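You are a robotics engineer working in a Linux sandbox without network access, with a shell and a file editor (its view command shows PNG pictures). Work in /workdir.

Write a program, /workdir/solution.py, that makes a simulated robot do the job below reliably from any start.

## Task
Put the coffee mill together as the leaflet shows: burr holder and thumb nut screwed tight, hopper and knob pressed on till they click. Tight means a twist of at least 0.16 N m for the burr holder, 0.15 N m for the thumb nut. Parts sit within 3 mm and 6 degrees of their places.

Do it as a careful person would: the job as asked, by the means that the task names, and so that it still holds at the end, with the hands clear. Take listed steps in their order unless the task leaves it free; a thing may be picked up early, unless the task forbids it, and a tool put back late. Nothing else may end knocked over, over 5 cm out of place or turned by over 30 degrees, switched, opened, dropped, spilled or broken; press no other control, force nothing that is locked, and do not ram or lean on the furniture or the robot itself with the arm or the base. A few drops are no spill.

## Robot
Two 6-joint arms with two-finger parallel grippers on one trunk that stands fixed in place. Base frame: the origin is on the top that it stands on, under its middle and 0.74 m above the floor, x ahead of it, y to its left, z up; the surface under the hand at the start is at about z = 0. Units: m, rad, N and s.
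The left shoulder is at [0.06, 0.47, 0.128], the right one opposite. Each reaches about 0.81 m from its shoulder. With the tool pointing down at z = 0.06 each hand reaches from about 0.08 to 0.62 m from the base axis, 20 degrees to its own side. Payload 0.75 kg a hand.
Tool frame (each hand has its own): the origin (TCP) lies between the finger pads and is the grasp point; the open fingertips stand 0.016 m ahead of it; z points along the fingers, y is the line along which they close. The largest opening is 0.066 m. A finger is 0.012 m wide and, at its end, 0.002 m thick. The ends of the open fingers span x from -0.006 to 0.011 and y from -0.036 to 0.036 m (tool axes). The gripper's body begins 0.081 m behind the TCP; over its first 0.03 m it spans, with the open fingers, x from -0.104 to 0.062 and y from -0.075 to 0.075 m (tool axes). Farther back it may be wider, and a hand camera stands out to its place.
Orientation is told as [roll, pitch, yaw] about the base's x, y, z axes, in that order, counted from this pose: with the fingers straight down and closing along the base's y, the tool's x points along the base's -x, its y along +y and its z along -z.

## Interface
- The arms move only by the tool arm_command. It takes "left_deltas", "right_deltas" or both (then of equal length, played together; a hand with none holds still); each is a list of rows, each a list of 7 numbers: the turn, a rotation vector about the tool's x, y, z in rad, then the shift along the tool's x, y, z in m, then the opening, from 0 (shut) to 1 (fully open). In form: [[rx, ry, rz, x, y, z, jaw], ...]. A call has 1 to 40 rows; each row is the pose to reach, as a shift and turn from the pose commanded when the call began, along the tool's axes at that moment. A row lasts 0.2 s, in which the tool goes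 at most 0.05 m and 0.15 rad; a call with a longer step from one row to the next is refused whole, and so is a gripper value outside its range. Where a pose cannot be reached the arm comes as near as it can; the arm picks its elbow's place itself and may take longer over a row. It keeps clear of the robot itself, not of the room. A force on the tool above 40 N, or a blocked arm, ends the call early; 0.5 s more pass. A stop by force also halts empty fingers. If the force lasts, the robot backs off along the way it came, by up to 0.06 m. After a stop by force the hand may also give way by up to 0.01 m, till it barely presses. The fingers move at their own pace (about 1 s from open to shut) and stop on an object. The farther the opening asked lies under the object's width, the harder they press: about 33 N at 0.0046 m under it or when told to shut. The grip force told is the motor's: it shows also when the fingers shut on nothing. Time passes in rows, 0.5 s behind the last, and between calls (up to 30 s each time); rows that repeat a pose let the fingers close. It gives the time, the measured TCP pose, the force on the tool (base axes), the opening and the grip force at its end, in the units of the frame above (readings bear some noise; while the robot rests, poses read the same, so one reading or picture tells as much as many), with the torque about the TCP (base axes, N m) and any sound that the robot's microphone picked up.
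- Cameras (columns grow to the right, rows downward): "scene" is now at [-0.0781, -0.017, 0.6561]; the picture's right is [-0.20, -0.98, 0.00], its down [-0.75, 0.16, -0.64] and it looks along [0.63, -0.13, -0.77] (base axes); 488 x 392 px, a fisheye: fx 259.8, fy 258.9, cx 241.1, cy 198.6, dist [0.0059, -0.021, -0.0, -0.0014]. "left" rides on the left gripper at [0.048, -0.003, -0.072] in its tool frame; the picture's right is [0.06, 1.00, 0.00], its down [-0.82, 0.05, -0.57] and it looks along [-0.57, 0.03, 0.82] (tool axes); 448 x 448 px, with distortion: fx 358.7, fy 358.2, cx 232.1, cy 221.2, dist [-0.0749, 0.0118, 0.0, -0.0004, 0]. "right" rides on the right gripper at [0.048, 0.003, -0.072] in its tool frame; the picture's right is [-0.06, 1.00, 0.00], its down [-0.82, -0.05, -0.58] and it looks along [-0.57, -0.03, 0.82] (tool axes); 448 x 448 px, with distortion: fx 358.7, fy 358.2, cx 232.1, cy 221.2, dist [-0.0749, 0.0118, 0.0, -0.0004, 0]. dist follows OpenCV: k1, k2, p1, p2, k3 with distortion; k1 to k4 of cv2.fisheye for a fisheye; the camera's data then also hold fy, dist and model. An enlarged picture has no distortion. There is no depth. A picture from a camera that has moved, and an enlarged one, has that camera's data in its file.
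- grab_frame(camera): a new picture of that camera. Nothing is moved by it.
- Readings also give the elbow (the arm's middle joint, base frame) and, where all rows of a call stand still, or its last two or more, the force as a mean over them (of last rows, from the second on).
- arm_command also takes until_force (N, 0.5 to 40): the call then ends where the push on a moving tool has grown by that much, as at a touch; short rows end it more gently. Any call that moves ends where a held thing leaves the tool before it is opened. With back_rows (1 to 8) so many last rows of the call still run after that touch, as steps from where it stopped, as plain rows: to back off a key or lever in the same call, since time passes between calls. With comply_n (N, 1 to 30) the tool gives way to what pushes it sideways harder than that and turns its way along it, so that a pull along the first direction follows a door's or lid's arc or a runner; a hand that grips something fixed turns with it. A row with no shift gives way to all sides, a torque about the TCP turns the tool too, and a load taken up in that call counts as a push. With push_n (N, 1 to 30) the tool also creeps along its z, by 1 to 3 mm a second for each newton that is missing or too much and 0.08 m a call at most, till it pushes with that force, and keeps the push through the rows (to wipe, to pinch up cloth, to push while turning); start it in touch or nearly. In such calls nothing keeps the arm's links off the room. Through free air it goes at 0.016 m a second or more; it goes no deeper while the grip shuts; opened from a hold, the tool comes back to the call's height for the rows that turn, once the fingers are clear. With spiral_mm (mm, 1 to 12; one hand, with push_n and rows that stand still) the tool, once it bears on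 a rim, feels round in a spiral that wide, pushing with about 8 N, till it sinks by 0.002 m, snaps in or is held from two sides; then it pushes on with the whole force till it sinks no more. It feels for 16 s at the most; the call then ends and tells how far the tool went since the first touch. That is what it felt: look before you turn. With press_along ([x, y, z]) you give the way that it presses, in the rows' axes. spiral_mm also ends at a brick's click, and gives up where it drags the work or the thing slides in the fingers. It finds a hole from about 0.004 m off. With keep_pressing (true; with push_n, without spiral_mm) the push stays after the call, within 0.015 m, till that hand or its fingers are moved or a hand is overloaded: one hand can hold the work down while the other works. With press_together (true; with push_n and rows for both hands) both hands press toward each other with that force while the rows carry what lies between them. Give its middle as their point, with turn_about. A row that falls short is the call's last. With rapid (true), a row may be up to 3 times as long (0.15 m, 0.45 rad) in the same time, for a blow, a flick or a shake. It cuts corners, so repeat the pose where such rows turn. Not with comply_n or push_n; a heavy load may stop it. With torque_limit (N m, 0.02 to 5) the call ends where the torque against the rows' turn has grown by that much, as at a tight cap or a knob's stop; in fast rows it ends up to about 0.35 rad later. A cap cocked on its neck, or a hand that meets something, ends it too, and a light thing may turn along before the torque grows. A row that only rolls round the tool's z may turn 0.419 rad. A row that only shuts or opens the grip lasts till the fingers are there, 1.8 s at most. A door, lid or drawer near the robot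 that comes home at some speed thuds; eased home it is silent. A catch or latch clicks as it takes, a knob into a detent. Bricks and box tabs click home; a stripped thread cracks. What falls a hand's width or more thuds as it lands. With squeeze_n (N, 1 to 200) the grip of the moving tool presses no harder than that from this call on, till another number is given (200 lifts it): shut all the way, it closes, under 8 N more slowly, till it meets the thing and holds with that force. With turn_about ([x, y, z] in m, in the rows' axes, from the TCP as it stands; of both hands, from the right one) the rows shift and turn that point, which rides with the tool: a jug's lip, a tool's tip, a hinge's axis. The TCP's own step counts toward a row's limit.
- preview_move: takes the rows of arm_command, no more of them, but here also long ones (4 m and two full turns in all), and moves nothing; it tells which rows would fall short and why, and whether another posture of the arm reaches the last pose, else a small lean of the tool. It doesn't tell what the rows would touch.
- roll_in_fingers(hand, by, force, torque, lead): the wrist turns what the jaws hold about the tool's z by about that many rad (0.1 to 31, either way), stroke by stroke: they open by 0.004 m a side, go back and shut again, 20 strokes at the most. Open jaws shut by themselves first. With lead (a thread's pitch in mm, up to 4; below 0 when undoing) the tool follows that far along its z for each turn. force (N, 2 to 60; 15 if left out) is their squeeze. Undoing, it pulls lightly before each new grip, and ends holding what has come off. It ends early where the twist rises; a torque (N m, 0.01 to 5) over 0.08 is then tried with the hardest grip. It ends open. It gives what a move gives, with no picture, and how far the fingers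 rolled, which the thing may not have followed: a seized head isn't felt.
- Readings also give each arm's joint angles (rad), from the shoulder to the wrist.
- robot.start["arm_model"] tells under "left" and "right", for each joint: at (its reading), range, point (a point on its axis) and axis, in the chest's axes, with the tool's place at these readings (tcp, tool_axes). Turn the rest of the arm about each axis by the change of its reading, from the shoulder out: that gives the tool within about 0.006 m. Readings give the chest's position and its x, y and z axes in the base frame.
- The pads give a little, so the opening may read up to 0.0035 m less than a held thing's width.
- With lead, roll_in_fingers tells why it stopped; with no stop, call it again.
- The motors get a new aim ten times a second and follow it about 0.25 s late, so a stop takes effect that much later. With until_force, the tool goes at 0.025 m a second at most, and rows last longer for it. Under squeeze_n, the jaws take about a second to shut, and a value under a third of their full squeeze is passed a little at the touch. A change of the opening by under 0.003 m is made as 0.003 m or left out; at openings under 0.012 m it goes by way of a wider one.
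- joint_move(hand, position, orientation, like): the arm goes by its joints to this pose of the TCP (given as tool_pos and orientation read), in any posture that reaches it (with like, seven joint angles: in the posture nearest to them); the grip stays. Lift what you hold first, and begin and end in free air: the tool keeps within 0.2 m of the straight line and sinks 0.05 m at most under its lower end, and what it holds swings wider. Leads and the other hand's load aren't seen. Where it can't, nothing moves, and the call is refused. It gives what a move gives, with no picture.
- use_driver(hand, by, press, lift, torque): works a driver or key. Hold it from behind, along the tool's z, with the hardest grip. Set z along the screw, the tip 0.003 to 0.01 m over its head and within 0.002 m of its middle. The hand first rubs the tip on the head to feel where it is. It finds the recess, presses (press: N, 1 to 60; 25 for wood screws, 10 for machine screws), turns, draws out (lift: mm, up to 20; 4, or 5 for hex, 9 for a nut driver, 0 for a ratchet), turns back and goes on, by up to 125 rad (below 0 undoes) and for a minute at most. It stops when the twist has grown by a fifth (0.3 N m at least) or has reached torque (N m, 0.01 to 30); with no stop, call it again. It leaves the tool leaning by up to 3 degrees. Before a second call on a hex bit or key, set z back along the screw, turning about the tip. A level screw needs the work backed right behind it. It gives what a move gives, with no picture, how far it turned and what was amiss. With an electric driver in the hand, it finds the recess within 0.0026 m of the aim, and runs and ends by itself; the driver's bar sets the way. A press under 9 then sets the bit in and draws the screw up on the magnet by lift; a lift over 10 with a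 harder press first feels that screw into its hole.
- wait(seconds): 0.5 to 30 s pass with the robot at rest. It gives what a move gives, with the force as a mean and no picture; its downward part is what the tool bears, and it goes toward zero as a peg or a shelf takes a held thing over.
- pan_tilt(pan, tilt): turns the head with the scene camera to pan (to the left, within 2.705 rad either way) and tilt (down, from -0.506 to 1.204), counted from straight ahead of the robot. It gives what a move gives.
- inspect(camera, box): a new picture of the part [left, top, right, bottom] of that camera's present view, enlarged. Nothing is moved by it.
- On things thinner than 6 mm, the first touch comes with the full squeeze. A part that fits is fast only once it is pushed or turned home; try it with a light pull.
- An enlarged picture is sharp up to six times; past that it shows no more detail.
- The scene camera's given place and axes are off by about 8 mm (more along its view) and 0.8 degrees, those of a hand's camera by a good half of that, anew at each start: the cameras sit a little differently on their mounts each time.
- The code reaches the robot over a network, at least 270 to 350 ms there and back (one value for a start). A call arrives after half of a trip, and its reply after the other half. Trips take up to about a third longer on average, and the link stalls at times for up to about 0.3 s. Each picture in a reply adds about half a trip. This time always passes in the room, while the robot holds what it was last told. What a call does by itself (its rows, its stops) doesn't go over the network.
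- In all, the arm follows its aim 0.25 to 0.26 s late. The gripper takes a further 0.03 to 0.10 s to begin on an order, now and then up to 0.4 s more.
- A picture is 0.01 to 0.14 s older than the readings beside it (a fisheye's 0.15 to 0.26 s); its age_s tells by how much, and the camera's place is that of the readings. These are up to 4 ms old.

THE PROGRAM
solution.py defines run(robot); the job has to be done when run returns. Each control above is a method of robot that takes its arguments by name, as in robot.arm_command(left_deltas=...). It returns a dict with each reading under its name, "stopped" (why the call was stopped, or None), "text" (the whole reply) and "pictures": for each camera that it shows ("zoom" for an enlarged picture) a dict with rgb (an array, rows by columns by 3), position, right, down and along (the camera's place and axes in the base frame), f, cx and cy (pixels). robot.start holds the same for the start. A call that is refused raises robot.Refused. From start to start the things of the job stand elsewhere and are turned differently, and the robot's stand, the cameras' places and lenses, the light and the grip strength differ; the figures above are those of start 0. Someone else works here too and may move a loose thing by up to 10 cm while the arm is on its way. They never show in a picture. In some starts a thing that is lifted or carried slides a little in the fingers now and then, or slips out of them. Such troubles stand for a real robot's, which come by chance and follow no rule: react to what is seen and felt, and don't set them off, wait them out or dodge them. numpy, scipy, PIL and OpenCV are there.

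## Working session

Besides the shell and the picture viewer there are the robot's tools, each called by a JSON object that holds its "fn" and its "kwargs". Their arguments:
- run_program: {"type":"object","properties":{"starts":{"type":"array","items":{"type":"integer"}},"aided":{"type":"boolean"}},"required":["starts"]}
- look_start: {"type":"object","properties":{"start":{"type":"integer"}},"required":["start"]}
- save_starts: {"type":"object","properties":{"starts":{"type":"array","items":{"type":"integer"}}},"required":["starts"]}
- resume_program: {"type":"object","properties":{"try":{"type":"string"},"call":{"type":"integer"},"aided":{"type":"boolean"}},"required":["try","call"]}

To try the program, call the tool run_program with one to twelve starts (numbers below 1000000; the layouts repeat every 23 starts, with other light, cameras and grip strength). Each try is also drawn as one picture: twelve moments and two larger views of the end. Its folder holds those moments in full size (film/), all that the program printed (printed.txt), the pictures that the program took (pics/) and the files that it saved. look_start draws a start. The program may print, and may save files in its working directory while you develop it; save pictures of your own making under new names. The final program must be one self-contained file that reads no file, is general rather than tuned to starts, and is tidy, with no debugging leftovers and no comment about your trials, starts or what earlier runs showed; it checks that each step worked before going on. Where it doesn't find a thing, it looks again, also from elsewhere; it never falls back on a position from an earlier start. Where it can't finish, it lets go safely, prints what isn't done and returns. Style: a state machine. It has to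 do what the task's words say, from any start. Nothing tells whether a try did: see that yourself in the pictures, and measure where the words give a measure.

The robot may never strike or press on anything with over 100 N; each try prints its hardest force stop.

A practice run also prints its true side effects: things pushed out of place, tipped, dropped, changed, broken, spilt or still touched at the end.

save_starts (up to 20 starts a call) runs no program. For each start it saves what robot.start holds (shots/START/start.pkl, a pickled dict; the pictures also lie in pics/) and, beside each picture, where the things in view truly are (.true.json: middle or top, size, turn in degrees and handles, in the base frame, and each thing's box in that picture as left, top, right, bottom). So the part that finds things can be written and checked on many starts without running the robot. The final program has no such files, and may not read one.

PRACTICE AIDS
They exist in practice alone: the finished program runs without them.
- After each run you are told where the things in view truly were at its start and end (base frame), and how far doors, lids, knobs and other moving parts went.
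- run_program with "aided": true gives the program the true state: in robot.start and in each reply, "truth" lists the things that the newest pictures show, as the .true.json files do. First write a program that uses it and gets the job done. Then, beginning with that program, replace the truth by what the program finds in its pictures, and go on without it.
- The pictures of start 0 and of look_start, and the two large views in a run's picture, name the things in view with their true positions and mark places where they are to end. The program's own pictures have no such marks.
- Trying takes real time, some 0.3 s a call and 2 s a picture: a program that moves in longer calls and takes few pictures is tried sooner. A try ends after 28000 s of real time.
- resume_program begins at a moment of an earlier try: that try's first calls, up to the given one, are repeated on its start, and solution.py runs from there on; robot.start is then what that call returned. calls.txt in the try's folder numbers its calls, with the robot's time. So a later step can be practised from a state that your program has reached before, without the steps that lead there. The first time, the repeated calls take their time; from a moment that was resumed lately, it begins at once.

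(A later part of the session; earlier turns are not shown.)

```bash
cd /workdir; cat src/50_bench*
```

```text
# ---------------------------------------------------------------- parts

@dataclass
class Spec:
    """How a part is held and where it goes, in mm and degrees. Heights on the base are those of the part's foot."""
    tips: float  # height of the fingertips on the part
    width: float  # between the pads when it is held
    opening: float  # of the fingers on their way to it
    base: str  # the part that it goes on
    marks: tuple  # the parts to see it against
    gates: tuple  # heights at which it has to be lined up
    rest: float  # height when it is put on
    seat: float  # height when it is fastened
    skew: float = 90  # how far the grip may be turned from the part's x
    key: float = 0  # it fits every so many degrees (0: any way round)
    period: float = 0  # it looks the same every so many degrees (0: it is round)
    x: float = 0  # of its place on the base
    stray: float = 4  # put on, it lies no farther than this from its place
    sag: float = 5  # and leans no more than this


SPECS = {
    'jar': Spec(63, 48.5, 66, '', (), (2,), 0, 0, stray=30),
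    'holder': Spec(18.5, 48.6, 66, 'jar', ('jar',), (72,), 65, 59, skew=50, period=180),
    'spindle': Spec(40, 9.5, 36, 'holder', ('holder',), (29,), 17, 17, period=90),
    'ring': Spec(13.5, 38.4, 54, 'holder', ('holder', 'spindle'), (100, 29), 17, 17, skew=35, key=180, period=180),
    'hopper': Spec(30, 57.8, 66, 'holder', ('holder', 'spindle'), (100, 58, 33), 18.3, 17.2),
    'crank': Spec(3, 17.9, 40, 'spindle', ('hopper', 'spindle'), (83, 70), 58, 58, skew=0, key=90, period=360, sag=14),
    'nut': Spec(3.5, 22.6, 38, 'spindle', ('hopper', 'crank', 'spindle'), (83,), 76, 70, stray=7, sag=15),
    'knob': Spec(17, 26.6, 48, 'crank', ('crank',), (26,), 10, 6.3, x=79.6, sag=10),
}


class Part(Frame):
    """A part of the mill. It hangs on nothing while it lies about, else on a tool or on its base."""

    def __init__(self, belief, name, base):
        super().__init__(belief, None, Pose(), slack())
        self.name, self.spec, self.base, self.taken_at, self.fitted = name, SPECS[name], base, None, False
        self.width, self.height = self.spec.width * MM, SHAPES[name].cloud[:, 2].max()

    def found(self, pose, doubt):
        self.shape = SHAPES[self.name]
        self.place(None, pose, doubt)

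    def forget(self):
        self.shape = None
        self.place(None, self.pose(), slack())

    def cloud(self):
        return self.pose().world(SHAPES[self.name].cloud)

    def shake(self, share=1.0):
        """Allows for how it may have shifted since the last look."""
        if self.parent is None or self.fitted and self.name == 'jar':
            self.loosen(share * slack(0.3, 0, 0, 0.5))
        elif self.fitted:
            self.loosen(share * (slack(0.05, 0, 0.15, 0.7) if self.name in ('spindle', 'crank') else slack(spin=0.3)))
        else:
            self.loosen(share * slack(0.25, 0.3, 0.4, 0.5))

    def seating(self):
        """Its pose over its place on the base."""
        return (self.base.pose().inverse() @ self.pose()).shifted([-self.spec.x * MM, 0, 0])

    def over_place(self, height, spin):
        return self.base.pose() @ Pose(about_z(spin), (self.spec.x * MM, 0, height))

    def grip(self, spin, pitch=0.0, aside=0.0):
        """The tool's pose on the part; aside shifts the pads along the tool's x."""
        middle = (self.spec.tips + 4 + 5 * np.sin(pitch)) * MM * UP
        return hand_pose(middle, spin, pitch) @ Pose(p=(-aside, 0, 4 * MM - TIP))

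    def may_grip(self, spin):
        return abs(wrap(spin, np.pi)) <= self.spec.skew * DEG + 1e-6


# ------------------------------------------------------ handling the parts

WORK_AREA_DEPTH = 0.48


class Bench:
    """Two arms, the belief about the parts, and the ways to look at, take and carry them."""

    def __init__(self, robot):
        self.link, self.belief = Link(robot), Belief()
        self.arms = self.link.arms = [Arm(self.belief, self.link, side) for side in ('left', 'right')]
        self.spot, self.parts = Frame(self.belief, None, Pose(), slack()), {}
        for name, spec in SPECS.items():
            self.parts[name] = Part(self.belief, name, self.parts.get(spec.base, self.spot))
        self.rims = np.zeros((0, 3))

    def other(self, arm):
        return self.arms[arm is self.arms[0]]

    def loose_parts(self):
        return [part for part in self.parts.values() if part.parent is None]

    # Looking

    def fit_all(self, view, parts):
        """Fits the parts to the picture, the plainly seen ones first; gives the agreement of each."""
        waiting = list(parts)
        for needed in (GOOD_AGREEMENT, LEAST_AGREEMENT)[len(parts) < 2:]:
            for part in list(waiting):
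                before = self.belief.snapshot()
                if view.seek(part) > needed:
                    waiting.remove(part)
                else:
                    self.belief.restore(before)
        return np.array([0.0 if part in waiting else view.agreement(part) for part in parts])

    def confirm(self, view, parts):
        """Gives those of the parts that the picture shows, if need be allowing that they or the camera have moved."""
        dev_before(self)  #DEV
        before, weights = self.belief.snapshot(), np.sqrt([len(view.edges(part)[0]) for part in parts])
        scores = self.fit_all(view, parts)
        dev_scores(parts, scores, weights)  #DEV
        if np.any((scores < GOOD_AGREEMENT) & (weights > 4)):
            narrow = self.belief.snapshot()
            self.belief.restore(before)
            for part in self.parts.values():
                if part.fitted or part in parts:
                    part.shake(10)
            if view.camera.parent:
                view.camera.parent.loosen(1.5 * PLAY)
            wide = self.fit_all(view, parts)
            gain = weights @ (np.maximum(wide, LEAST_AGREEMENT) - np.maximum(scores, LEAST_AGREEMENT)) / weights.sum()
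            dev_scores(parts, wide, weights, gain)  #DEV
            if gain > 0.04:
                scores = wide
            else:
                self.belief.restore(narrow)
        return [part for part, score in zip(parts, scores) if score > LEAST_AGREEMENT]

    def find_spin(self, view, part):
        """Tries the part at every turn about its axis, and takes the one that the picture shows."""
        start, scores = part.value, []
        spins = np.arange(0, part.spec.period, 2) * DEG
        for spin in spins:
            part.value = start @ Pose(about_z(spin))
            _, pixels, normals = view.edges(part, 3.0)
            scores.append(view.match(pixels[None], normals, view.grain)[0] if len(pixels) > 10 else 0)
        spin = wrap(spins[np.argmax(scores)], part.spec.period * DEG)
        dev_spin(part, spin, scores)  #DEV
        part.value = start
        if max(scores) > max(scores[:3] + scores[-2:]) + 0.01:
            part.value = start @ Pose(about_z(spin))
            part.loosen(slack(0.5, 0, 0, 4))
            view.fit([part])

    def study(self, arm, parts, margin=6 * MM):
        """Looks at these parts with the arm's camera and corrects the belief; gives those that were seen."""
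        view = arm.camera.look(np.vstack([part.cloud() for part in parts]), margin)
        for part in self.parts.values():
            part.shake()
        seen = self.confirm(view, parts)
        dev_view(self, view, parts)  #DEV
        return seen

    def calibrate_camera(self, arm):
        """Finds where the camera sits on the hand, from the fingers in its picture."""
        view, start, results = arm.camera.look(), self.belief.snapshot(), []
        for depth in (0, 8 * MM, -8 * MM, 15 * MM, -15 * MM):
            arm.camera.nudge(np.r_[depth * arm.camera.nominal.axis, 0, 0, 0])
            results.append((view.seek(arm.tool, tries=6), self.belief.snapshot()))
            dev_score(arm.tool, results[-1][0])  #DEV
            self.belief.restore(start)
            if results[-1][0] > 0.93:
                break
        score, best = max(results, key=lambda result: result[0])
        if score < LEAST_AGREEMENT:
            raise Trouble(f'the {arm.side} camera does not show its fingers')
        self.belief.restore(best)
        dev_view(self, view, [arm.tool])  #DEV

    def looking_pose(self, arm, point, yaw, down, distance):
        """The tool's pose at which the camera looks at point, towards yaw and so far below the horizon."""
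        tilt = np.arcsin(-arm.camera.nominal.axis[0])
        R = hand_pose(point, yaw, np.pi / 2 - down - tilt).R
        return self.within_reach(arm, Pose(R, point - R @ arm.camera.value.world([0, 0, distance])))

    # Moving

    def obstacles(self, *skipped):
        clouds = [body.pose().world(body.shape.cloud) for body in self.belief.bodies() if body not in skipped]
        return np.vstack([self.rims, *clouds])

    def moving_cloud(self, arm):
        """The hand and its load, in the tool's frame."""
        load = [arm.load.value.world(arm.load.shape.cloud)] if arm.load else []
        return np.vstack([arm.tool.shape.cloud[::2], *load])

    def within_reach(self, arm, pose):
        """The pose, drawn towards the arm's shoulder as far as it has to be."""
        inwards = level(bearing(arm.shoulder - pose.p))
        for back in np.arange(0, 0.2, 0.005):
            if all(arm.angles_for(pose.shifted((back - spare) * inwards)) is not None for spare in (3 * MM, 0)):
                return pose.shifted(back * inwards)
        raise Trouble(f'the {arm.side} hand cannot get near {np.round(pose.p, 3)}')

    def travel(self, arm, goal):
        """Takes the tool to goal by the lowest arch that keeps clear of the parts and the other hand."""
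        start, cloud, others = arm.tool.pose(), self.moving_cloud(arm), cKDTree(self.obstacles(arm.tool, arm.load))
        if np.linalg.norm(goal.p - start.p) < 3 * MM and np.allclose(goal.R, start.R, atol=0.02):
            return

        def gap(pose):
            return min(0.03, others.query(pose.world(cloud), distance_upper_bound=0.03)[0].min())

        ends, ways = [(end.p, gap(end) - 3 * MM) for end in (start, goal)], []
        for height in max(start.p[2], goal.p[2]) + np.arange(0, 0.13, 0.025):
            try:
                corners = [self.within_reach(arm, end.shifted((height - end.p[2]) * UP))
                           for end in (start, goal) if end.p[2] < height - 8 * MM]
            except Trouble:
                continue
            path = arm.path([*corners, goal], 0.03)
            spare = min(gap(pose) - min(0.025, *(room + 0.2 * np.linalg.norm(pose.p - p) for p, room in ends))
                        for pose in map(arm.tool_at, path))
            ways.append((spare, path))
            if spare > 0:
                break
        spare, path = max(ways, key=lambda way: way[0], default=(-1, None))
        dev_log(self, 'travel', arm.side, len(ways), round(spare * 1000, 1), ps(goal))  #DEV
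        if spare < -12 * MM:
            raise Trouble(f'the {arm.side} hand has no free way to {np.round(goal.p, 3)}')
        arm.follow(path)

    def withdraw(self, arm):
        """Draws the hand straight out from among the parts."""
        tool, others = arm.tool.pose(), self.obstacles(arm.load, *(a.tool for a in self.arms))
        near = others[np.linalg.norm((others - tool.p)[:, :2], axis=1) < 0.05]
        if len(near) and arm.is_level():
            arm.go(tool.shifted(-0.055 * tool.axis), push=0)
        elif len(near):
            rise = near[:, 2].max() + 14 * MM - tool.world(self.moving_cloud(arm))[:, 2].min()
            if rise > 3 * MM:
                arm.go(self.within_reach(arm, tool.shifted(rise * UP)), step=0.01, push=0)

    def move(self, arm, goal):
        """Travels to goal; a change between a level and a downward hand is made beside the work."""
        if arm.is_level() != (goal.axis[2] > -0.4):
            yaw = -50 * DEG * arm.sign
            stages = [hand_pose(arm.shoulder * [1, 1, 0] + 0.27 * level(yaw) + 0.22 * UP, yaw, 35 * DEG),
                      level_pose(arm.shoulder * [1, 1, 0] + 0.34 * level(yaw) + 0.2 * UP, yaw, 0)]
            here, there = stages[::-1] if arm.is_level() else stages
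            self.travel(arm, here)
            arm.swing(arm.angles_for(there))
        self.travel(arm, goal)

    def rest(self, arm):
        self.move(arm, hand_pose((0.32, 0.3 * arm.sign, 0.25), -0.6 * arm.sign))

    def watch(self, arm):
        """Takes the hand to where its camera sees the mill from the side."""
        arm.jaw, middle = 1.0, self.spot.pose().p + 0.1 * UP
        self.move(arm, self.looking_pose(arm, middle, bearing(middle - arm.shoulder), 20 * DEG, 0.27))

    # Taking and letting go

    def plan_grip(self, part, arms):
        """The arm, and its tool's pose on the part, that take it with room to spare and within reach."""
        pose, cloud = part.pose().upright(), hand_shape(part.spec.opening * MM).cloud
        others = cKDTree(self.obstacles(part, *(arm.tool for arm in self.arms)))
        rise, options = max(0.025, part.height - part.spec.tips * MM + 8 * MM), []
        for spin in filter(part.may_grip, np.arange(0, 360, 15) * DEG):
            for pitch in np.array([0, 15, 30]) * DEG:
                grip = part.grip(spin, pitch, 2 * MM)
                points = (pose @ grip).world(cloud)
                gap = min(others.query(points + z * UP, distance_upper_bound=0.02)[0].min() for z in (0, rise / 2))
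                cost = (max(0, 15 * MM - gap) / (4 * MM)) ** 2 + pitch / (12 * DEG)
                cost += max(0, points[:, 0].max() - WORK_AREA_DEPTH) / 0.02
                for arm in arms if gap > 4.5 * MM else ():
                    out = (pose.p - arm.shoulder)[:2]
                    turned = abs(wrap(pose.yaw + spin - bearing(out)))
                    options.append((cost + 0.3 * turned + np.linalg.norm(out) / 0.08, arm, grip))
        for _, arm, grip in sorted(options, key=lambda option: option[0]):
            spare = 8 * MM * level(bearing(pose.p - arm.shoulder))
            angles = [arm.angles_for((pose @ grip).shifted(shift)) for shift in (0, rise * UP + spare)]
            if all(q is not None and abs(q[5]) < ROLL_RANGE for q in angles):
                return arm, grip
        raise Trouble(f'no hand can take the {part.name}')

    def over_part(self, part, grip, clear):
        """The tool's pose above its grip on the part, the fingertips this far over the part's top."""
        return (part.pose().upright() @ grip).shifted((part.height - part.spec.tips * MM + clear) * UP)

    def hover(self, arm, part, grip, clear=0.04):
        arm.jaw = part.spec.opening * MM / FULL_OPENING
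        self.move(arm, self.within_reach(arm, self.over_part(part, grip, clear)))

    def take(self, arm, part, grip):
        """From above the part: lines the fingers up, lowers them round it and shuts them."""
        arm.go(self.over_part(part, grip, 6 * MM))
        for _ in range(3):
            if not self.study(arm, [part]):
                if part.parent is None:
                    part.forget()
                raise Trouble(f'the {part.name} is not under the {arm.side} hand')
            goal = self.over_part(part, grip, 6 * MM)
            if np.linalg.norm((goal.p - arm.tool.pose().p)[:2]) < 1.5 * MM:
                break
            arm.go(goal)
        arm.go(part.pose().upright() @ grip, step=0.008)
        self.study(arm, [part])
        self.shut_on(arm, part, grip)

    def shut_on(self, arm, part, grip):
        arm.settle(part.pose().upright() @ grip)
        dev_miss(self, arm, part.pose().upright() @ grip, 'grip')  #DEV
        arm.open(0)
        dev_log(self, 'width', part.name, arm.width, self.link.reply[arm.side + '_gripper_force'])  #DEV
        if abs(arm.width - part.width) > 2.5 * MM:
            arm.open(part.spec.opening * MM)
            raise Trouble(f'the {arm.side} hand has missed the {part.name}')
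        arm.load = part

    def let_go(self, arm, base, opening=None):
        """Takes the strain off the held part and opens the fingers; from now on it hangs on base."""
        part = arm.load
        arm.press(0)
        arm.load = None
        if part.parent is arm.tool:
            part.attach(base, slack())
        part.loosen(slack(0.7, 0.7, 0.7, 2))
        arm.open(opening or part.spec.opening * MM)
```

```bash
cd /workdir; cat src/60_finder*
```

```text
# ------------------------------------------------------ finding the parts

TRAY_FLOOR, TRAY_RIM, TRAY_AREA = 4 * MM, 12 * MM, 0.18 ** 2
TABLE = (0.0, -0.55), (0.6, 0.55)
SURE_AGREEMENT = 0.58
COLOURS = {'jar': (117, 112, 101), 'holder': (32, 33, 29), 'spindle': (88, 85, 69), 'ring': (144, 137, 114),
           'hopper': (78, 30, 17), 'crank': (98, 98, 92), 'nut': (79, 67, 19), 'knob': (84, 58, 32)}


def colour_distance(seen, known):
    """How far a colour is from a known one; light and camera alone make up to about 1.5."""
    a, b = (np.log(np.array([r / g, b / g, r + g + b])) for r, g, b in np.add([seen, known], 4.0))
    return np.linalg.norm((a - b) / np.r_[0.11 + 0.17 * np.abs(b[:2]), 0.5])


class Finder:
    """Finds the trays and the loose parts, with the head's camera or a hand's."""

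    def __init__(self, bench):
        self.bench, self.belief, self.head, self.outlines = bench, bench.belief, None, []

    def aim_head(self):
        link = self.bench.link
        link.call('pan_tilt', pan=-0.2, tilt=1.0)
        picture = link.call('grab_frame', camera='scene')['pictures']['scene']
        self.head = Camera(self.belief, link, 'scene', None, Pose(), picture, slack(10, 12, 0.9, 0.9))

    def find_trays(self):
        view = self.head.look()
        red, green, blue = np.moveaxis(view.smooth, 2, 0)
        mask = (green > 1.2 * red + 3) & (green > 1.15 * blue + 3)
        self.outlines = []
        for contour in cv2.findContours(mask.astype(np.uint8), cv2.RETR_EXTERNAL, cv2.CHAIN_APPROX_NONE)[0]:
            pixels = cv2.convexHull(contour)[:, 0].astype(float)
            area = cv2.contourArea(view.on_level(pixels, TRAY_RIM)[:, :2].astype(np.float32))
            if 0.6 * TRAY_AREA < area < 1.5 * TRAY_AREA:
                self.outlines.append((view, pixels))
        dev_view(self.bench, view, [])  #DEV

    def trays(self):
        """The corners of each tray's rim."""
        boxes = [cv2.boxPoints(cv2.minAreaRect(view.on_level(pixels, TRAY_RIM)[:, :2].astype(np.float32)))
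                 for view, pixels in self.outlines]
        return [np.c_[box, np.full(4, TRAY_RIM)] for box in boxes]

    def rims(self):
        """Points along the outer and the inner edge of the trays' rims."""
        squares = [tray.mean(0) + share * (tray - tray.mean(0)) for tray in self.trays() for share in (1, 0.94)]
        return np.vstack([np.zeros((0, 3))] + [between(s[i - 1], s[i], 4 * MM) for s in squares for i in range(4)])

    def floor(self, point):
        inside = any(cv2.pointPolygonTest(tray[:, :2].astype(np.float32), tuple(point[:2]), False) > 0
                     for tray in self.trays())
        return TRAY_FLOOR if inside else 0.0

    def survey(self):
        """Looks the trays over with the head's camera, then the table, tile by tile, till all parts are found."""
        trays = [tray.mean(0) for tray in self.trays()]
        table = [np.array([x, y, 0]) for y in (-0.12, 0.12, -0.36, 0.36) for x in (0.34, 0.14)]
        for number, middle in enumerate(trays + table):
            if number >= len(trays) and all(part.shape for part in self.bench.loose_parts()):
                break
            self.review(self.head.look(middle + circle(0.14, 0.02, 0.05)[0]))
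            for part in self.bench.loose_parts():
                part.loosen(slack(1.5))

    def scout(self, part):
        """Looks for a part that the head does not show with the hands' cameras, from above."""
        bench = self.bench
        for arm in bench.arms:
            for x, y in ((0.36, 0.28), (0.33, 0.08), (0.14, 0.14)):
                if part.shape is None:
                    point = np.array([x, y * arm.sign, 0])
                    bench.move(arm, bench.looking_pose(arm, point, bearing(point - arm.shoulder), 65 * DEG, 0.33))
                    self.review(arm.camera.look())
            bench.rest(arm)

    def review(self, view):
        """Confirms the loose parts that the picture should show, and searches it for the missing ones."""
        bench = self.bench
        shown = [part for part in bench.loose_parts() if part.shape and view.share_shown(part) > 0.7]
        seen = bench.confirm(view, shown)
        for part in set(shown) - set(seen):
            part.forget()
        finds = [(*self.trial(view, part, pose), part)
                 for part in bench.loose_parts() if not part.shape for pose in self.hunt(view, part)]
        dev_finds(bench, finds)  #DEV
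        for score, pose, part in sorted(finds, key=lambda find: -find[0]):
            apart = cKDTree(bench.obstacles()).query(pose.world(SHAPES[part.name].cloud))[0].mean() > 8 * MM
            if score > SURE_AGREEMENT and apart and not part.shape:
                part.found(pose, slack(100, 0.2, 0.1, 5))
                view.fit([part])
                seen.append(part)
        for part in seen:
            if part.spec.period:
                bench.find_spin(view, part)
        dev_view(bench, view, bench.loose_parts())  #DEV

    def trial(self, view, part, pose):
        """How well the part agrees with the picture near this pose, and where; the belief stays as it was."""
        before = self.belief.snapshot()
        self.belief.cov *= 0
        part.found(pose, slack(4, 1, 0.3, 5))
        score, pose = view.seek(part, tries=2) if view.share_shown(part) > 0.8 else 0.0, part.pose().upright()
        if score > LEAST_AGREEMENT:
            score -= 0.1 * max(0, colour_distance(view.colour(part), COLOURS[part.name]) - 1.5)
            score -= 0.15 * (part.name in ('nut', 'knob'))  # so few edges are easily mistaken
        part.forget()
        self.belief.restore(before)
        return score, Pose(pose.R, (*pose.p[:2], self.floor(pose.p)))

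    def hunt(self, view, part):
        """The few poses on the table at which the part's edges fit the picture best."""
        shape, grain, finds = SHAPES[part.name], cv2.GaussianBlur(view.grain, (0, 0), 1.5), []
        turns = [about_z(yaw * DEG) for yaw in range(0, 360, 8 if part.spec.period == 360 else 360)]
        for us, vs in product(*(np.array_split(np.arange(0, size, 4.0), 4) for size in view.size)):
            places = view.on_level(np.array(list(product(us, vs))), TRAY_FLOOR / 2)
            places = places[np.all((places[:, :2] > TABLE[0]) & (places[:, :2] < TABLE[1]), axis=1)]
            for R in turns if len(places) else ():
                pose = Pose(R, places.mean(0))
                eye = pose.local(view.pose().p)
                points, tangents = shape.outline(eye, 4 * MM)
                keep = np.flatnonzero(~shape.hides(points, eye))
                keep = keep[::len(keep) // 50 + 1]
                pixels = view.pixel((places[:, None] + points[keep] @ R.T).reshape(-1, 3)).reshape(len(places), -1, 2)
                scores = view.match(pixels, view.normals(pose, points[keep], tangents[keep])[1], grain)
                finds.append((scores.max(), Pose(R, places[scores.argmax()])))
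        poses = []
        for _, pose in sorted(finds, key=lambda find: -find[0]):
            if len(poses) < 3 and all(np.linalg.norm(pose.p - other.p) > 8 * MM for other in poses):
                poses.append(Pose(pose.R, (*pose.p[:2], self.floor(pose.p))))
        return poses
```

```bash
cd /workdir; cat src/70_job*
```

```text
# --------------------------------------------------------------- the job

@dataclass
class Thread:
    pitch: float  # mm
    push: float  # N, while it runs
    hold: float  # N, while it is tightened; this keeps the jar from turning on the table
    opening: float  # mm, between the strokes


THREADS = {'holder': Thread(4, 13, 26, 62), 'nut': Thread(1, 2, 2, 36)}
SEAT_TWIST, TIGHT_TWIST = 0.18, 0.23
MOST_SETBACKS = 8
PIN = np.array([SPECS['knob'].x * MM, 0, 0])
State = Enum('State', 'START SEARCH CALIBRATE PREPARE PICK INSERT CHECK FASTEN RECOVER FINISH GIVE_UP END')


class Job:
    """The state machine. Each state is a method that gives the next state or raises Trouble."""

    def __init__(self, robot):
        self.bench = Bench(robot)
        self.finder, self.link, self.parts = Finder(self.bench), self.bench.link, self.bench.parts
        self.to_do, self.uncalibrated = list(self.parts.values()), list(self.bench.arms)
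        self.worker, self.helper = self.bench.arms
        self.state, self.failed, self.setbacks, self.grip, self.fastened = State.START, None, 0, None, False

    @property
    def part(self):
        return self.to_do[0]

    def run(self):
        while self.state is not State.END:
            dev_state(self)  #DEV
            try:
                self.state = getattr(self, self.state.name.lower())()
            except Trouble as trouble:
                if self.state is not State.RECOVER and self.state is not State.GIVE_UP:
                    self.failed = self.state
                self.state = self.retry(State.RECOVER, trouble)

    def retry(self, state, reason):
        """Goes on with this state after a setback, unless there have been too many."""
        print(f'{self.state.name.lower()}: {reason}')
        dev_log(self.bench, 'TROUBLE', reason)  #DEV
        self.setbacks += 1
        if self.state is State.GIVE_UP:
            return State.END
        return state if self.setbacks <= MOST_SETBACKS else State.GIVE_UP

    # States

    def start(self):
        """Takes the hands out of the head's view and finds the trays."""
        for arm in self.bench.arms:
            arm.swing(arm.q)
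        for arm in self.bench.arms:
            self.bench.rest(arm)
        if self.finder.head is None:
            self.finder.aim_head()
        self.finder.find_trays()
        return State.SEARCH

    def search(self):
        """Finds the loose parts."""
        for arm in self.bench.arms:
            self.bench.rest(arm)
        self.finder.survey()
        if self.part.shape is None:
            self.finder.scout(self.part)
        if self.part.shape is None:
            raise Trouble(f'the {self.part.name} is nowhere to be seen')
        return State.CALIBRATE if self.uncalibrated else State.PREPARE

    def calibrate(self):
        """Learns where each hand and its camera truly are, then picks the place to build the mill."""
        bench = self.bench
        while self.uncalibrated:
            arm = self.uncalibrated[0]
            bench.calibrate_camera(arm)
            known = [part for part in bench.loose_parts() if part.shape]
            nearest = min(known, key=lambda part: np.linalg.norm(part.pose().p - arm.shoulder)).pose().p
            group = [part for part in known if np.linalg.norm(part.pose().p - nearest) < 0.16]
            group.sort(key=lambda part: -part.width)
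            middle = np.mean([part.pose().p for part in group], 0)
            for aside, down in ((0, 70), (-70, 60), (70, 60)):
                yaw = bearing(middle - arm.shoulder) + aside * DEG
                bench.travel(arm, bench.looking_pose(arm, middle, yaw, down * DEG, 0.26))
                if not bench.study(arm, group, 0.03):
                    raise Trouble(f'the {arm.side} camera shows none of the parts')
            bench.rest(arm)
            self.uncalibrated.pop(0)
        bench.rims = self.finder.rims()
        others = cKDTree(bench.obstacles(*(arm.tool for arm in bench.arms))[:, :2])
        spots = np.array([(x, y, 0) for x in (160, 155, 150, 145) for y in range(-30, 31, 10)]) * MM
        cost = np.linalg.norm(spots - (0.16, 0, 0), axis=1) + 5 * np.maximum(0.04 - others.query(spots[:, :2])[0], 0)
        bench.spot.place(None, Pose(p=spots[cost.argmin()]), slack())
        return State.PREPARE

    def prepare(self):
        """Chooses the hand for the part; the other one watches. Nut and knob need the crank where it can get at it."""
        bench, part = self.bench, self.part
        if part.shape is None:
            return State.SEARCH
        self.worker, self.grip = bench.plan_grip(part, [self.worker] if part.parent else bench.arms)
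        self.helper, self.fastened = bench.other(self.worker), False
        bench.watch(self.helper)
        if part.name == 'nut' and part.parent is None:
            self.aim_crank(self.parts['crank'], bearing(self.helper.shoulder - self.parts['jar'].pose().p))
        elif part.name == 'knob' and part.parent is None:
            self.aim_crank(self.parts['nut'], 0.0)
        return State.PICK

    def pick(self):
        """Goes over the part, makes sure that nothing has been moved, and takes it."""
        bench, arm, part = self.bench, self.worker, self.part
        known = [loose for loose in bench.loose_parts() if loose.shape]
        bench.hover(arm, part, self.grip)
        self.finder.review(arm.camera.look())
        gone = [loose.name for loose in known if loose.shape is None]
        if gone:
            return self.retry(State.SEARCH, f'not in its place any more: {", ".join(gone)}')
        grip = bench.plan_grip(part, [arm])[1]
        bench.hover(arm, part, grip)
        part.taken_at = part.pose() if part.parent is None else part.taken_at
        bench.take(arm, part, grip)
        part.attach(arm.tool, slack(1, 0.5, 0.8, 2))
        bench.study(arm, [part])
        return State.INSERT

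    def insert(self):
        """Carries the part to the mill, lines it up with both cameras and lowers it into its place."""
        bench, arm, part, spec = self.bench, self.worker, self.part, self.part.spec
        bench.withdraw(arm)
        spin = self.choose_spin()
        bench.travel(arm, self.holding(spec.gates[0] * MM + 14 * MM, spin))
        part.loosen(slack(2, 2, 4, 4))
        if part.name == 'crank':
            part.base.loosen(slack(spin=15))
        if not self.look():
            raise Trouble(f'the {part.name} is not to be seen in the {arm.side} hand')
        self.link.heard = ''
        for gate in spec.gates:
            self.line_up((gate + 3) * MM, spin)
            if gate != spec.gates[-1]:
                self.lower((gate - 3) * MM, spin)
        for height in between(np.array(spec.gates[-1] + 3.0), np.array(spec.rest - 0.5), 5.5)[1:]:
            self.lower(height * MM, spin)
        bench.let_go(arm, part.base)
        part.loosen(slack(0, 1.5, 6 if part.name == 'crank' else 1.5))
        bench.withdraw(arm)
        return State.CHECK

    def check(self):
        """Looks how the part sits, and decides whether to take it again, fasten it or go on."""
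        part, spec = self.part, self.part.spec
        if part.parent is not part.base:
            return State.PREPARE
        if not self.look():
            part.forget()
            raise Trouble(f'the {part.name} is not on the mill')
        if spec.period:
            self.bench.find_spin(self.worker.camera.look(part.cloud(), 6 * MM), part)
        seating = part.seating()
        height, aside = seating.p[2] / MM, np.linalg.norm(seating.p[:2]) / MM
        dev_log(self.bench, 'SEATING', part.name, self.fastened, ps(seating))  #DEV
        amiss = aside > spec.stray or height > spec.rest + 3.5 or seating.lean > spec.sag * DEG
        if amiss and not self.fastened:
            return self.retry(State.PREPARE, f'the {part.name} does not sit right')
        if self.fastened and height > spec.seat + 2.5:
            self.fastened = False
            raise Trouble(f'the {part.name} stands {height - spec.seat:.1f} mm over its seat')
        if spec.seat < spec.rest and not self.fastened:
            return State.FASTEN
        self.note_fitted(self.to_do.pop(0))
        self.setbacks, self.fastened = 0, False
        return State.PREPARE if self.to_do else State.FINISH

    def fasten(self):
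        {'holder': self.screw, 'hopper': self.press_hopper, 'nut': self.screw_nut, 'knob': self.pinch_knob}[
            self.part.name]()
        self.fastened = True
        return State.CHECK

    def recover(self):
        """Frees the hands after a setback; only a part on its way to the mill stays in the fingers."""
        for arm in (self.worker, self.helper):
            if arm.load and self.failed is not State.INSERT:
                self.bench.let_go(arm, arm.load.base)
            elif not arm.load:
                arm.open(FULL_OPENING if arm.is_level() else max(arm.width, self.part.spec.opening * MM))
            self.bench.withdraw(arm)
        if self.uncalibrated:
            return State.START
        if not self.to_do:
            return State.FINISH
        return State.INSERT if self.worker.load else State.CHECK

    def finish(self):
        """Takes the hands away and has a last look at the whole mill."""
        outer = [self.parts[name] for name in ('hopper', 'holder', 'jar', 'crank', 'nut', 'knob')]
        seen = set()
        for arm in (self.helper, self.worker):
            self.bench.watch(arm)
            seen.update(self.bench.study(arm, outer))
        for arm in self.bench.arms:
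            self.bench.rest(arm)
        missing = [part.name for part in outer if part not in seen]
        print(f'Not seen in place at the end: {", ".join(missing)}' if missing else 'The mill is put together.')
        return State.END

    def give_up(self):
        """Says what is left to do, puts a held part back and takes the hands away."""
        print('Not done:', ', '.join(part.name for part in self.to_do) or 'the last look')
        bench, arm = self.bench, self.worker
        if arm.load and self.failed is State.INSERT:
            goal = arm.load.taken_at @ arm.load.value.inverse()
            bench.withdraw(arm)
            bench.travel(arm, bench.within_reach(arm, goal.shifted(0.04 * UP)))
            arm.go(goal, step=0.008, push=0)
        if arm.load:
            bench.let_go(arm, None)
        for arm in (self.worker, self.helper):
            bench.withdraw(arm)
            bench.rest(arm)
        return State.END

    # Putting a part on

    def look(self, arms=None):
        """Looks at the part and at what it goes on; tells whether the part was seen."""
        parts = [self.parts[name] for name in self.part.spec.marks] + [self.part]
        return any([self.part in self.bench.study(arm, parts) for arm in arms or (self.helper, self.worker)])

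    def holding(self, height, spin):
        """The tool's pose that holds the part at this height over its place."""
        return self.part.over_place(height, spin) @ self.part.value.inverse()

    def choose_spin(self):
        """The part's turn on its base at which the hand's camera looks across the helper's view."""
        spec, arm = self.part.spec, self.worker
        spins = np.arange(0, 360, spec.key or 15) * DEG
        for spin in sorted(spins, key=lambda s: self.holding(0, s).R[0, 0]):
            angles = [arm.angles_for(self.holding(height * MM, spin)) for height in (spec.gates[0] + 16, spec.seat)]
            if all(q is not None and abs(q[5]) < ROLL_RANGE - 0.2 for q in angles):
                return spin
        raise Trouble(f'the {arm.side} hand cannot bring the {self.part.name} to the mill')

    def line_up(self, height, spin):
        for attempt in range(7):
            self.worker.go(self.holding(height, spin), step=0.01)
            self.worker.settle(self.holding(height, spin), 0.5 * MM)
            self.look()
            seating = self.part.seating()
            dev_log(self.bench, 'line_up', round(height / MM), ps(seating), 'want', round(spin / DEG))  #DEV
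            error = max(np.linalg.norm(seating.p[:2]) / (0.45 * MM), abs(seating.p[2] - height) / (1.5 * MM),
                        seating.lean / (1.2 * DEG), abs(wrap(seating.yaw - spin)) / (2 * DEG) * bool(self.part.spec.key))
            if error < 1 + 0.25 * attempt:
                return
        raise Trouble(f'the {self.part.name} will not line up')

    def lower(self, height, spin):
        for push in (0, 2):
            self.worker.go(self.holding(height, spin), step=0.003, push=push)
            self.look([self.helper])
            dev_log(self.bench, 'lower', round(height / MM, 1), ps(self.part.seating()), dev_force(self.bench, self.worker))  #DEV
            if self.part.seating().p[2] < height + 3.5 * MM:
                return
        raise Trouble(f'the {self.part.name} does not go in')

    def note_fitted(self, part):
        """A fitted part sits true on its base; only the jar may stand anywhere, and the crank sags at first."""
        seating = part.seating()
        across, lean = {'jar': (100, 0.05), 'spindle': (0.3, 0.5), 'crank': (0.3, 20)}.get(part.name, (0.2, 0.2))
        part.tie(Pose(seating.upright().R, np.array([part.spec.x, 0, part.spec.seat]) * MM), slack(across, 0.1, lean, 90))
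        part.fitted = True

    # Fastening

    def grip_for_turning(self, part, angle):
        """The wrist's roll and the grip on a part of the mill from which it can best be turned clockwise by angle."""
        arm, pose = self.worker, part.pose().upright()
        spins = filter(part.may_grip, np.arange(0, 360, 5) * DEG)
        options = [(arm.angles_for(pose @ grip), grip) for grip in map(part.grip, spins)]
        options = [(arm.roll_sign * q[5], grip) for q, grip in options if q is not None and abs(q[5]) < ROLL_RANGE]
        if not options:
            raise Trouble(f'the {arm.side} hand cannot reach the {part.name}')
        return min(options, key=lambda option: abs(option[0] + angle / 2))

    def take_on_mill(self, part, grip):
        self.bench.hover(self.worker, part, grip, 0.02)
        self.bench.take(self.worker, part, grip)

    def aim_crank(self, handle, heading):
        """Turns the spindle, by the crank's hub or by the nut, till the crank points this way."""
        bench, arm, crank, spindle = self.bench, self.worker, self.parts['crank'], self.parts['spindle']
        for _ in range(3):
            angle = wrap(crank.pose().yaw - heading)
            if abs(angle) < 7 * DEG:
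                return
            self.take_on_mill(handle, self.grip_for_turning(handle, angle)[1])
            before = arm.rolled
            arm.roll(np.clip(before + angle, -ROLL_RANGE, ROLL_RANGE) - before, 0.15, 0.12)
            spindle.nudge([0, 0, 0, 0, 0, before - arm.rolled])
            spindle.loosen(slack(0, 0, 1, 3))
            bench.let_go(arm, spindle)
            self.note_fitted(handle)
            crank.loosen(slack(0, 0.3, 2))
            bench.withdraw(arm)
            for eye in (self.helper, arm):
                bench.study(eye, [self.parts['hopper'], crank])
        raise Trouble('the crank does not turn')

    def screw(self):
        """Screws the part down stroke by stroke till the twist rises at its seat, and tightens it."""
        bench, arm, part, thread = self.bench, self.worker, self.part, THREADS[self.part.name]
        self.take_on_mill(part, self.grip_for_turning(part, 2 * ROLL_RANGE)[1])
        for _ in range(int((part.spec.rest - part.spec.seat) / thread.pitch) + 6):
            turns_left, before = (part.seating().p[2] / MM - part.spec.seat) / thread.pitch, arm.rolled
            arm.press(thread.push)
            seated = arm.roll(ROLL_RANGE - 0.1 - before, 0.3 if turns_left > 2 else 0.08, SEAT_TWIST)
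            dev_log(bench, 'stroke', seated, round(turns_left, 2), round(arm.rolled - before, 2), dev_force(bench, arm))  #DEV
            tight = seated and self.tighten(thread)
            turned = arm.rolled - before
            part.nudge([0, 0, -np.clip(turned / (2 * np.pi), 0, max(turns_left, 0)) * thread.pitch * MM, 0, 0, -turned])
            part.loosen(slack(spin=10 if seated else 2))
            self.parts['jar'].loosen(slack(3 if seated else 1))
            self.parts['spindle'].loosen(slack(0, 0, 0.5, 6 if seated else 3))
            bench.let_go(arm, part.base, thread.opening * MM)
            if tight:
                return bench.withdraw(arm)
            roll, grip = self.grip_for_turning(part, 2 * ROLL_RANGE)
            arm.roll(roll - arm.rolled)
            if not self.look():
                raise Trouble(f'the {part.name} is not on its thread')
            dev_log(bench, 'regrip', ps(part.seating()))  #DEV
            bench.shut_on(arm, part, grip)
        raise Trouble(f'the {part.name} does not come tight')

    def tighten(self, thread):
        """Turns on very slowly; tells whether the part has held more than the twist that makes it tight."""
        arm = self.worker
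        room = min(0.6, ROLL_RANGE + 0.05 - arm.rolled)
        if room < 0.1:
            return False
        arm.press(thread.hold)
        before = arm.rolled  #DEV
        tight = arm.roll(room, 0.02, TIGHT_TWIST)
        dev_log(self.bench, 'tighten', tight, round(arm.rolled - before, 3), dev_force(self.bench, arm))  #DEV
        return tight

    def press_hopper(self):
        """Presses on the hopper's rim with the fingertips, harder and harder, till it clicks."""
        arm, part = self.worker, self.part

        def on_rim(clear):
            return hand_pose(part.pose().world((part.height + clear + TIP) * UP), self.setbacks * 0.7 % np.pi)

        arm.open(52 * MM)
        arm.go(on_rim(4 * MM))
        self.look()
        arm.settle(on_rim(2 * MM))
        arm.go(on_rim(-0.5 * MM), step=0.002, push=0)
        for force in (8, 16, 19, 22, 25, 28, 31, 34):
            if not self.clicked():
                arm.press(force)
                dev_log(self.bench, 'press', force, dev_force(self.bench, arm), self.link.heard)  #DEV
        arm.press(0)
        self.bench.withdraw(arm)
        if not self.clicked():
            raise Trouble('the hopper has not clicked')

    def clicked(self):
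        return 'snap' in self.link.heard or 'click' in self.link.heard

    def reach_crank(self, pose_at, opening, parts):
        """Brings the helper's level fingers to the crank's end; pose_at gives their pose so far short of it."""
        arm = self.helper
        arm.jaw = opening / FULL_OPENING
        self.bench.move(arm, pose_at(0.06))
        for short in (0.04, 0.032):
            if self.parts['crank'] not in self.bench.study(arm, parts):
                raise Trouble(f'the {arm.side} camera does not show the crank')
            arm.go(pose_at(short))
        arm.go(pose_at(0), step=0.008)
        self.bench.study(arm, parts)
        arm.settle(pose_at(0), 1 * MM)
        dev_miss(self.bench, arm, pose_at(0), 'level')  #DEV

    def screw_nut(self):
        """The helper's fingers stand on both sides of the crank's end, so that the spindle cannot turn along."""
        crank = self.parts['crank']

        def beside_disc(short):
            out = crank.pose().yaw
            return level_pose(crank.pose().world(PIN + 8 * MM * UP) + short * level(out), out + np.pi, 0)

        self.reach_crank(beside_disc, 36 * MM, [self.parts['hopper'], crank])
        self.screw()
        self.helper.open(FULL_OPENING)
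        self.bench.withdraw(self.helper)
        crank.loosen(slack(0, 0.5, 3))
        self.bench.watch(self.helper)

    def pinch_knob(self):
        """The helper squeezes knob and crank together between its fingers, which puts no load on the mill."""
        crank, knob, arm = self.parts['crank'], self.part, self.helper

        def round_knob(short):
            out = crank.pose().yaw + arm.sign * np.pi / 2
            middle = crank.pose().world(PIN + (knob.spec.seat * MM + knob.height + 1 * MM) / 2 * UP)
            return level_pose(middle + (short + 5 * MM) * level(out), out + np.pi, arm.sign * np.pi / 2)

        self.bench.rest(self.worker)
        self.reach_crank(round_knob, FULL_OPENING, [crank, knob])
        arm.open(0)
        dev_log(self.bench, 'pinch', arm.width, self.link.heard)  #DEV
        arm.open(FULL_OPENING)
        self.bench.withdraw(arm)
        knob.loosen(slack(0.3, 2, 1))
        self.bench.watch(self.worker)
        if not self.clicked():
            raise Trouble('the knob has not clicked')


def run(robot):
    Job(robot).run()
```

```bash
cd /workdir; grep -H TROUBLE runs/030_*/log.txt | cut -c1-200; cat dev/ed.py; cat dev/build.py; cat dev/hooks.py
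```

```text
runs/030_start26/log.txt:[337  742.0] TROUBLE the crank does not sit right
runs/030_start26/log.txt:[383  884.5] TROUBLE the crank does not go in
runs/030_start26/log.txt:[621 1478.4] TROUBLE not in its place any more: knob
runs/030_start27/log.txt:[ 31   94.2] TROUBLE not in its place any more: jar
runs/030_start31/log.txt:[339  728.2] TROUBLE the crank has left the right hand
runs/030_start34/log.txt:[ 41  114.7] TROUBLE not in its place any more: jar
runs/030_start35/log.txt:[395  941.9] TROUBLE the right camera does not show the crank
runs/030_start35/log.txt:[440 1067.7] TROUBLE the nut is not on its thread
runs/030_start36/log.txt:[328  658.2] TROUBLE the hopper will not line up
runs/030_start37/log.txt:[183  466.0] TROUBLE the ring is not under the left hand
runs/030_start37/log.txt:[404  970.4] TROUBLE the nut has left the left hand
runs/030_start38/log.txt:[ 33   99.0] TROUBLE not in its place any more: jar
runs/030_start40/log.txt:[ 37  103.5] TROUBLE the jar has left the right hand
def sub(f,a,b,n=1):
    s=open(f).read(); assert s.count(a)>=1,(f,a); assert n==0 or s.count(a)==n,(f,a,s.count(a)); open(f,'w').write(s.replace(a,b))
def span(f,a,b,new):
    s=open(f).read(); assert s.count(a)==1,(a,s.count(a)); i=s.index(a); j=s.index(b,i+1) if b else len(s); open(f,'w').write(s[:i]+new+s[j:])
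G,S,B,A,N,F,J=['/workdir/src/'+x for x in '10_geometry.py 20_shapes.py 30_belief.py 40_arm.py 50_bench.py 60_finder.py 70_job.py'.split()]
"""build.py [exp.py]  -> solution.py (dev build with hooks);  build.py final -> clean build"""
import sys,glob,re
final=len(sys.argv)>1 and sys.argv[1]=='final'
parts=[open(f).read() for f in sorted(glob.glob('/workdir/src/[0-9]*.py'))]
s=''.join(parts)
if final:
    s=''.join(l for l in s.splitlines(True) if '#DEV' not in l)
    s=re.sub(r'\n{4,}','\n\n\n',s).rstrip()+'\n'
else:
    s+='\n'+open('/workdir/dev/hooks.py').read()
    for a in sys.argv[1:]:
        s+='\n'+(open(a).read() if a.endswith('.py') else a+'\n')
compile(s,'solution.py','exec')
open('/workdir/solution.py','w').write(s)
print(len(s.splitlines()),'lines')
from PIL import Image
import pickle, time, os, glob, traceback
np.set_printoptions(precision=2,suppress=True,linewidth=200)
NAMES={'coffee mill jar':'jar','burr holder':'holder','mill spindle':'spindle','ring burr':'ring','mill hopper':'hopper','mill crank':'crank','thumb nut':'nut','crank knob':'knob'}
def truth_pose(t):
    p=np.array([*t['centre'][:2],t['foot_top_z'][0]]); R=about_z(t['yaw']*DEG)
    if t['name']=='mill crank': p=p-R[:,0]*0.0404
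    return Pose(R,p)
def draw(view,bodies,scale=1):
    im=cv2.resize(view.rgb,None,fx=scale,fy=scale,interpolation=cv2.INTER_CUBIC)
    for b in bodies:
        if b.shape is None: continue
        _,uv,_=view.edges(b,max(2,7/scale))
        for u,v in (uv+0.5)*scale-0.5: cv2.circle(im,(int(round(u*4)),int(round(v*4))),3,(0,255,255),-1,cv2.LINE_AA,2)
    return Image.fromarray(im)
DEV=dict(calls=0,views=0,scores=[],truth={},seen={})
def dev_log(bench,*a):
    with open('log.txt','a') as f: print(f"[{DEV['calls']:3d} {bench.link.reply['t']:6.1f}]",*a,file=f)
def ps(p):
    return f"{np.round(p.p*1000,1).tolist()} lean {np.round(np.degrees(p.axis[:2]),1).tolist()} yaw {np.degrees(p.yaw):.1f}"
class _P(pickle.Pickler):
    def persistent_id(self,o):
        if isinstance(o,type) and o.__name__ in globals() and globals()[o.__name__] is o: return ('c',o.__name__)
        if isinstance(o,State): return ('e',o.name)
        if o is DEV.get('robot') and o is not None: return ('r',)
        if isinstance(o,Spec): return ('p',[n for n,s in SPECS.items() if s is o][0])
        if isinstance(o,np.ndarray) and o.ndim==3 and o.size>100000: return ('n',)
        if isinstance(o,np.ndarray) and o.ndim==2 and o.size>100000: return ('n',)
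        if isinstance(o,Shape):
            for n,s in SHAPES.items():
                if s is o: return ('s',n)
            return ('h',2*abs(o.lines[0][0][1])+0.00014)
class _U(pickle.Unpickler):
    def persistent_load(self,i):
        k=i[0]
        return globals()[i[1]] if k=='c' else SHAPES[i[1]] if k=='s' else State[i[1]] if k=='e' else SPECS[i[1]] if k=='p' else None if k=='n' else hand_shape(i[1]) if k=='h' else DEV.get('robot')
def save(o,name):
    with open(name,'wb') as f: _P(f).dump(o)
def load(name):
    with open(name,'rb') as f: return _U(f).load()
def dev_score(part,score): DEV['scores'].append(f"{getattr(part,'name','hand')}:{score:.2f}")
def dev_before(bench): DEV['before']=bench.belief.snapshot()
def dev_scores(parts,scores,weights,gain=None):
    DEV['scores'].append(('' if gain is None else '| ')+' '.join(f"{p.name}:{s:.2f}"+(f"/{w*w:.0f}" if gain is None and (s<0.68) else '') for p,s,w in zip(parts,scores,weights))+('' if gain is None else f" gain {gain:.2f}"+('!' if gain>0.04 else '')))
def dev_follow(arm,path,heading,push):
    with open('follow.pkl','ab') as f: pickle.dump(dict(call=DEV['calls'],t=arm.link.reply['t'],side=arm.side,q0=DEV['q0'][0],aim0=arm.solve(DEV['q0'][1],DEV['q0'][0]),path=np.array(path),heading=heading,push=push,q=arm.q,trim=arm.trim.copy(),lag=arm.lag(path[-1],heading),mid=arm.lag(path[-1],0),load=arm.load and arm.load.name,reply={k:v for k,v in arm.link.reply.items() if k.startswith(arm.side)}),f)
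def dev_spin(part,spin,scores): DEV['scores'].append(f"spin({part.name}):{np.degrees(spin):.0f}/{max(scores):.2f}/{np.median(scores):.2f}")
def dev_finds(bench,finds):
    DEV['finds']=finds
    if finds: dev_log(bench,'finds',' '.join(f"{p.name}:{s:.2f}@{q.p[0]*1000:.0f},{q.p[1]*1000:.0f}" for s,q,p in sorted(finds,key=lambda f:-f[0]) if s>0.45))
def dev_view(bench,view,bodies):
    DEV['views']+=1
    tag=f"v{DEV['views']:03d}_{view.camera.name[0]}_{'-'.join(getattr(b,'name','hand') for b in bodies)}"
    os.makedirs('views',exist_ok=True)
    view.before=DEV.pop('before',None)
    save((bench,view,cv2.imencode('.png',view.rgb)[1].tobytes(),dict(DEV['seen'])),'views/'+tag+'.pkl')
    dev_log(bench,'   ',tag[:6],' '.join(DEV['scores'])); DEV['scores'].clear()
def load_view(name):
    b,v,png,v_truth=load(name); v.rgb=cv2.imdecode(np.frombuffer(png,np.uint8),1); v.__dict__.pop('grain',None); v.truth=v_truth
    v.smooth=cv2.GaussianBlur(v.rgb.astype(np.float32),(0,0),0.8); return b,v
def dev_state(job):
    DEV['robot']=job.link.robot; name=job.to_do[0].name if job.to_do else '-'
    dev_log(job.bench,'STATE',job.state.name,name,job.worker.side,f'cpu {time.process_time():.0f}')
    save((job,{k:DEV[k] for k in('calls','views')}),f"cp_{DEV['calls']:04d}_{job.state.name}_{name}.pkl")
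    if DEV.get('stop') and DEV['stop'](job): job.state=State.END; raise StopIteration
def dev_miss(b,arm,g,tag=''):
    t=arm.tool.pose(); dev_log(b,'miss',tag,arm.side,(t.p-g.p)*1000,np.degrees(turn_vector(t.R@g.R.T)),dev_force(b,arm))
def dev_force(b,arm):
    r=b.link.reply; s=arm.side
    return f"F {np.round(r.get(s+'_mean force',r[s+'_wrist_force']),1).tolist()} T {r[s+'_wrist_torque']}"
_call=Link.call
def _counted(self,name,**kw):
    DEV['calls']+=1
    r=_call(self,name,**kw)
    if r.get('truth') and r.get('pictures'):
        DEV['seen']={NAMES[t['name']]:t for t in r['truth'] if t['name'] in NAMES}; DEV['truth'].update(DEV['seen'])
    with open('replies.txt','a') as f: f.write(f"--- {DEV['calls']} {name} { {k:(v if 'deltas' not in k else len(v)) for k,v in kw.items()} }\n{r['text']}\n")
    if r.get('stopped') or r.get('heard'):
        with open('log.txt','a') as f: print(f"[{DEV['calls']:3d}] stopped:",r.get('stopped'),'heard:',r.get('heard'),file=f)
    return r
Link.call=_counted
def resume(robot,run,call,state=''):
    DEV['robot']=robot
    job,d=load(sorted(glob.glob(f'/workdir/runs/{run}*/cp_{call:04d}_{state}*.pkl'),key=os.path.getmtime)[-1]); DEV.update(d)
    job.link.robot=robot
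    return job
def run(robot):
    DEV['robot']=robot
    try: (resume(robot,*DEV['resume']) if 'resume' in DEV else Job(robot)).run()
    except StopIteration: pass
```

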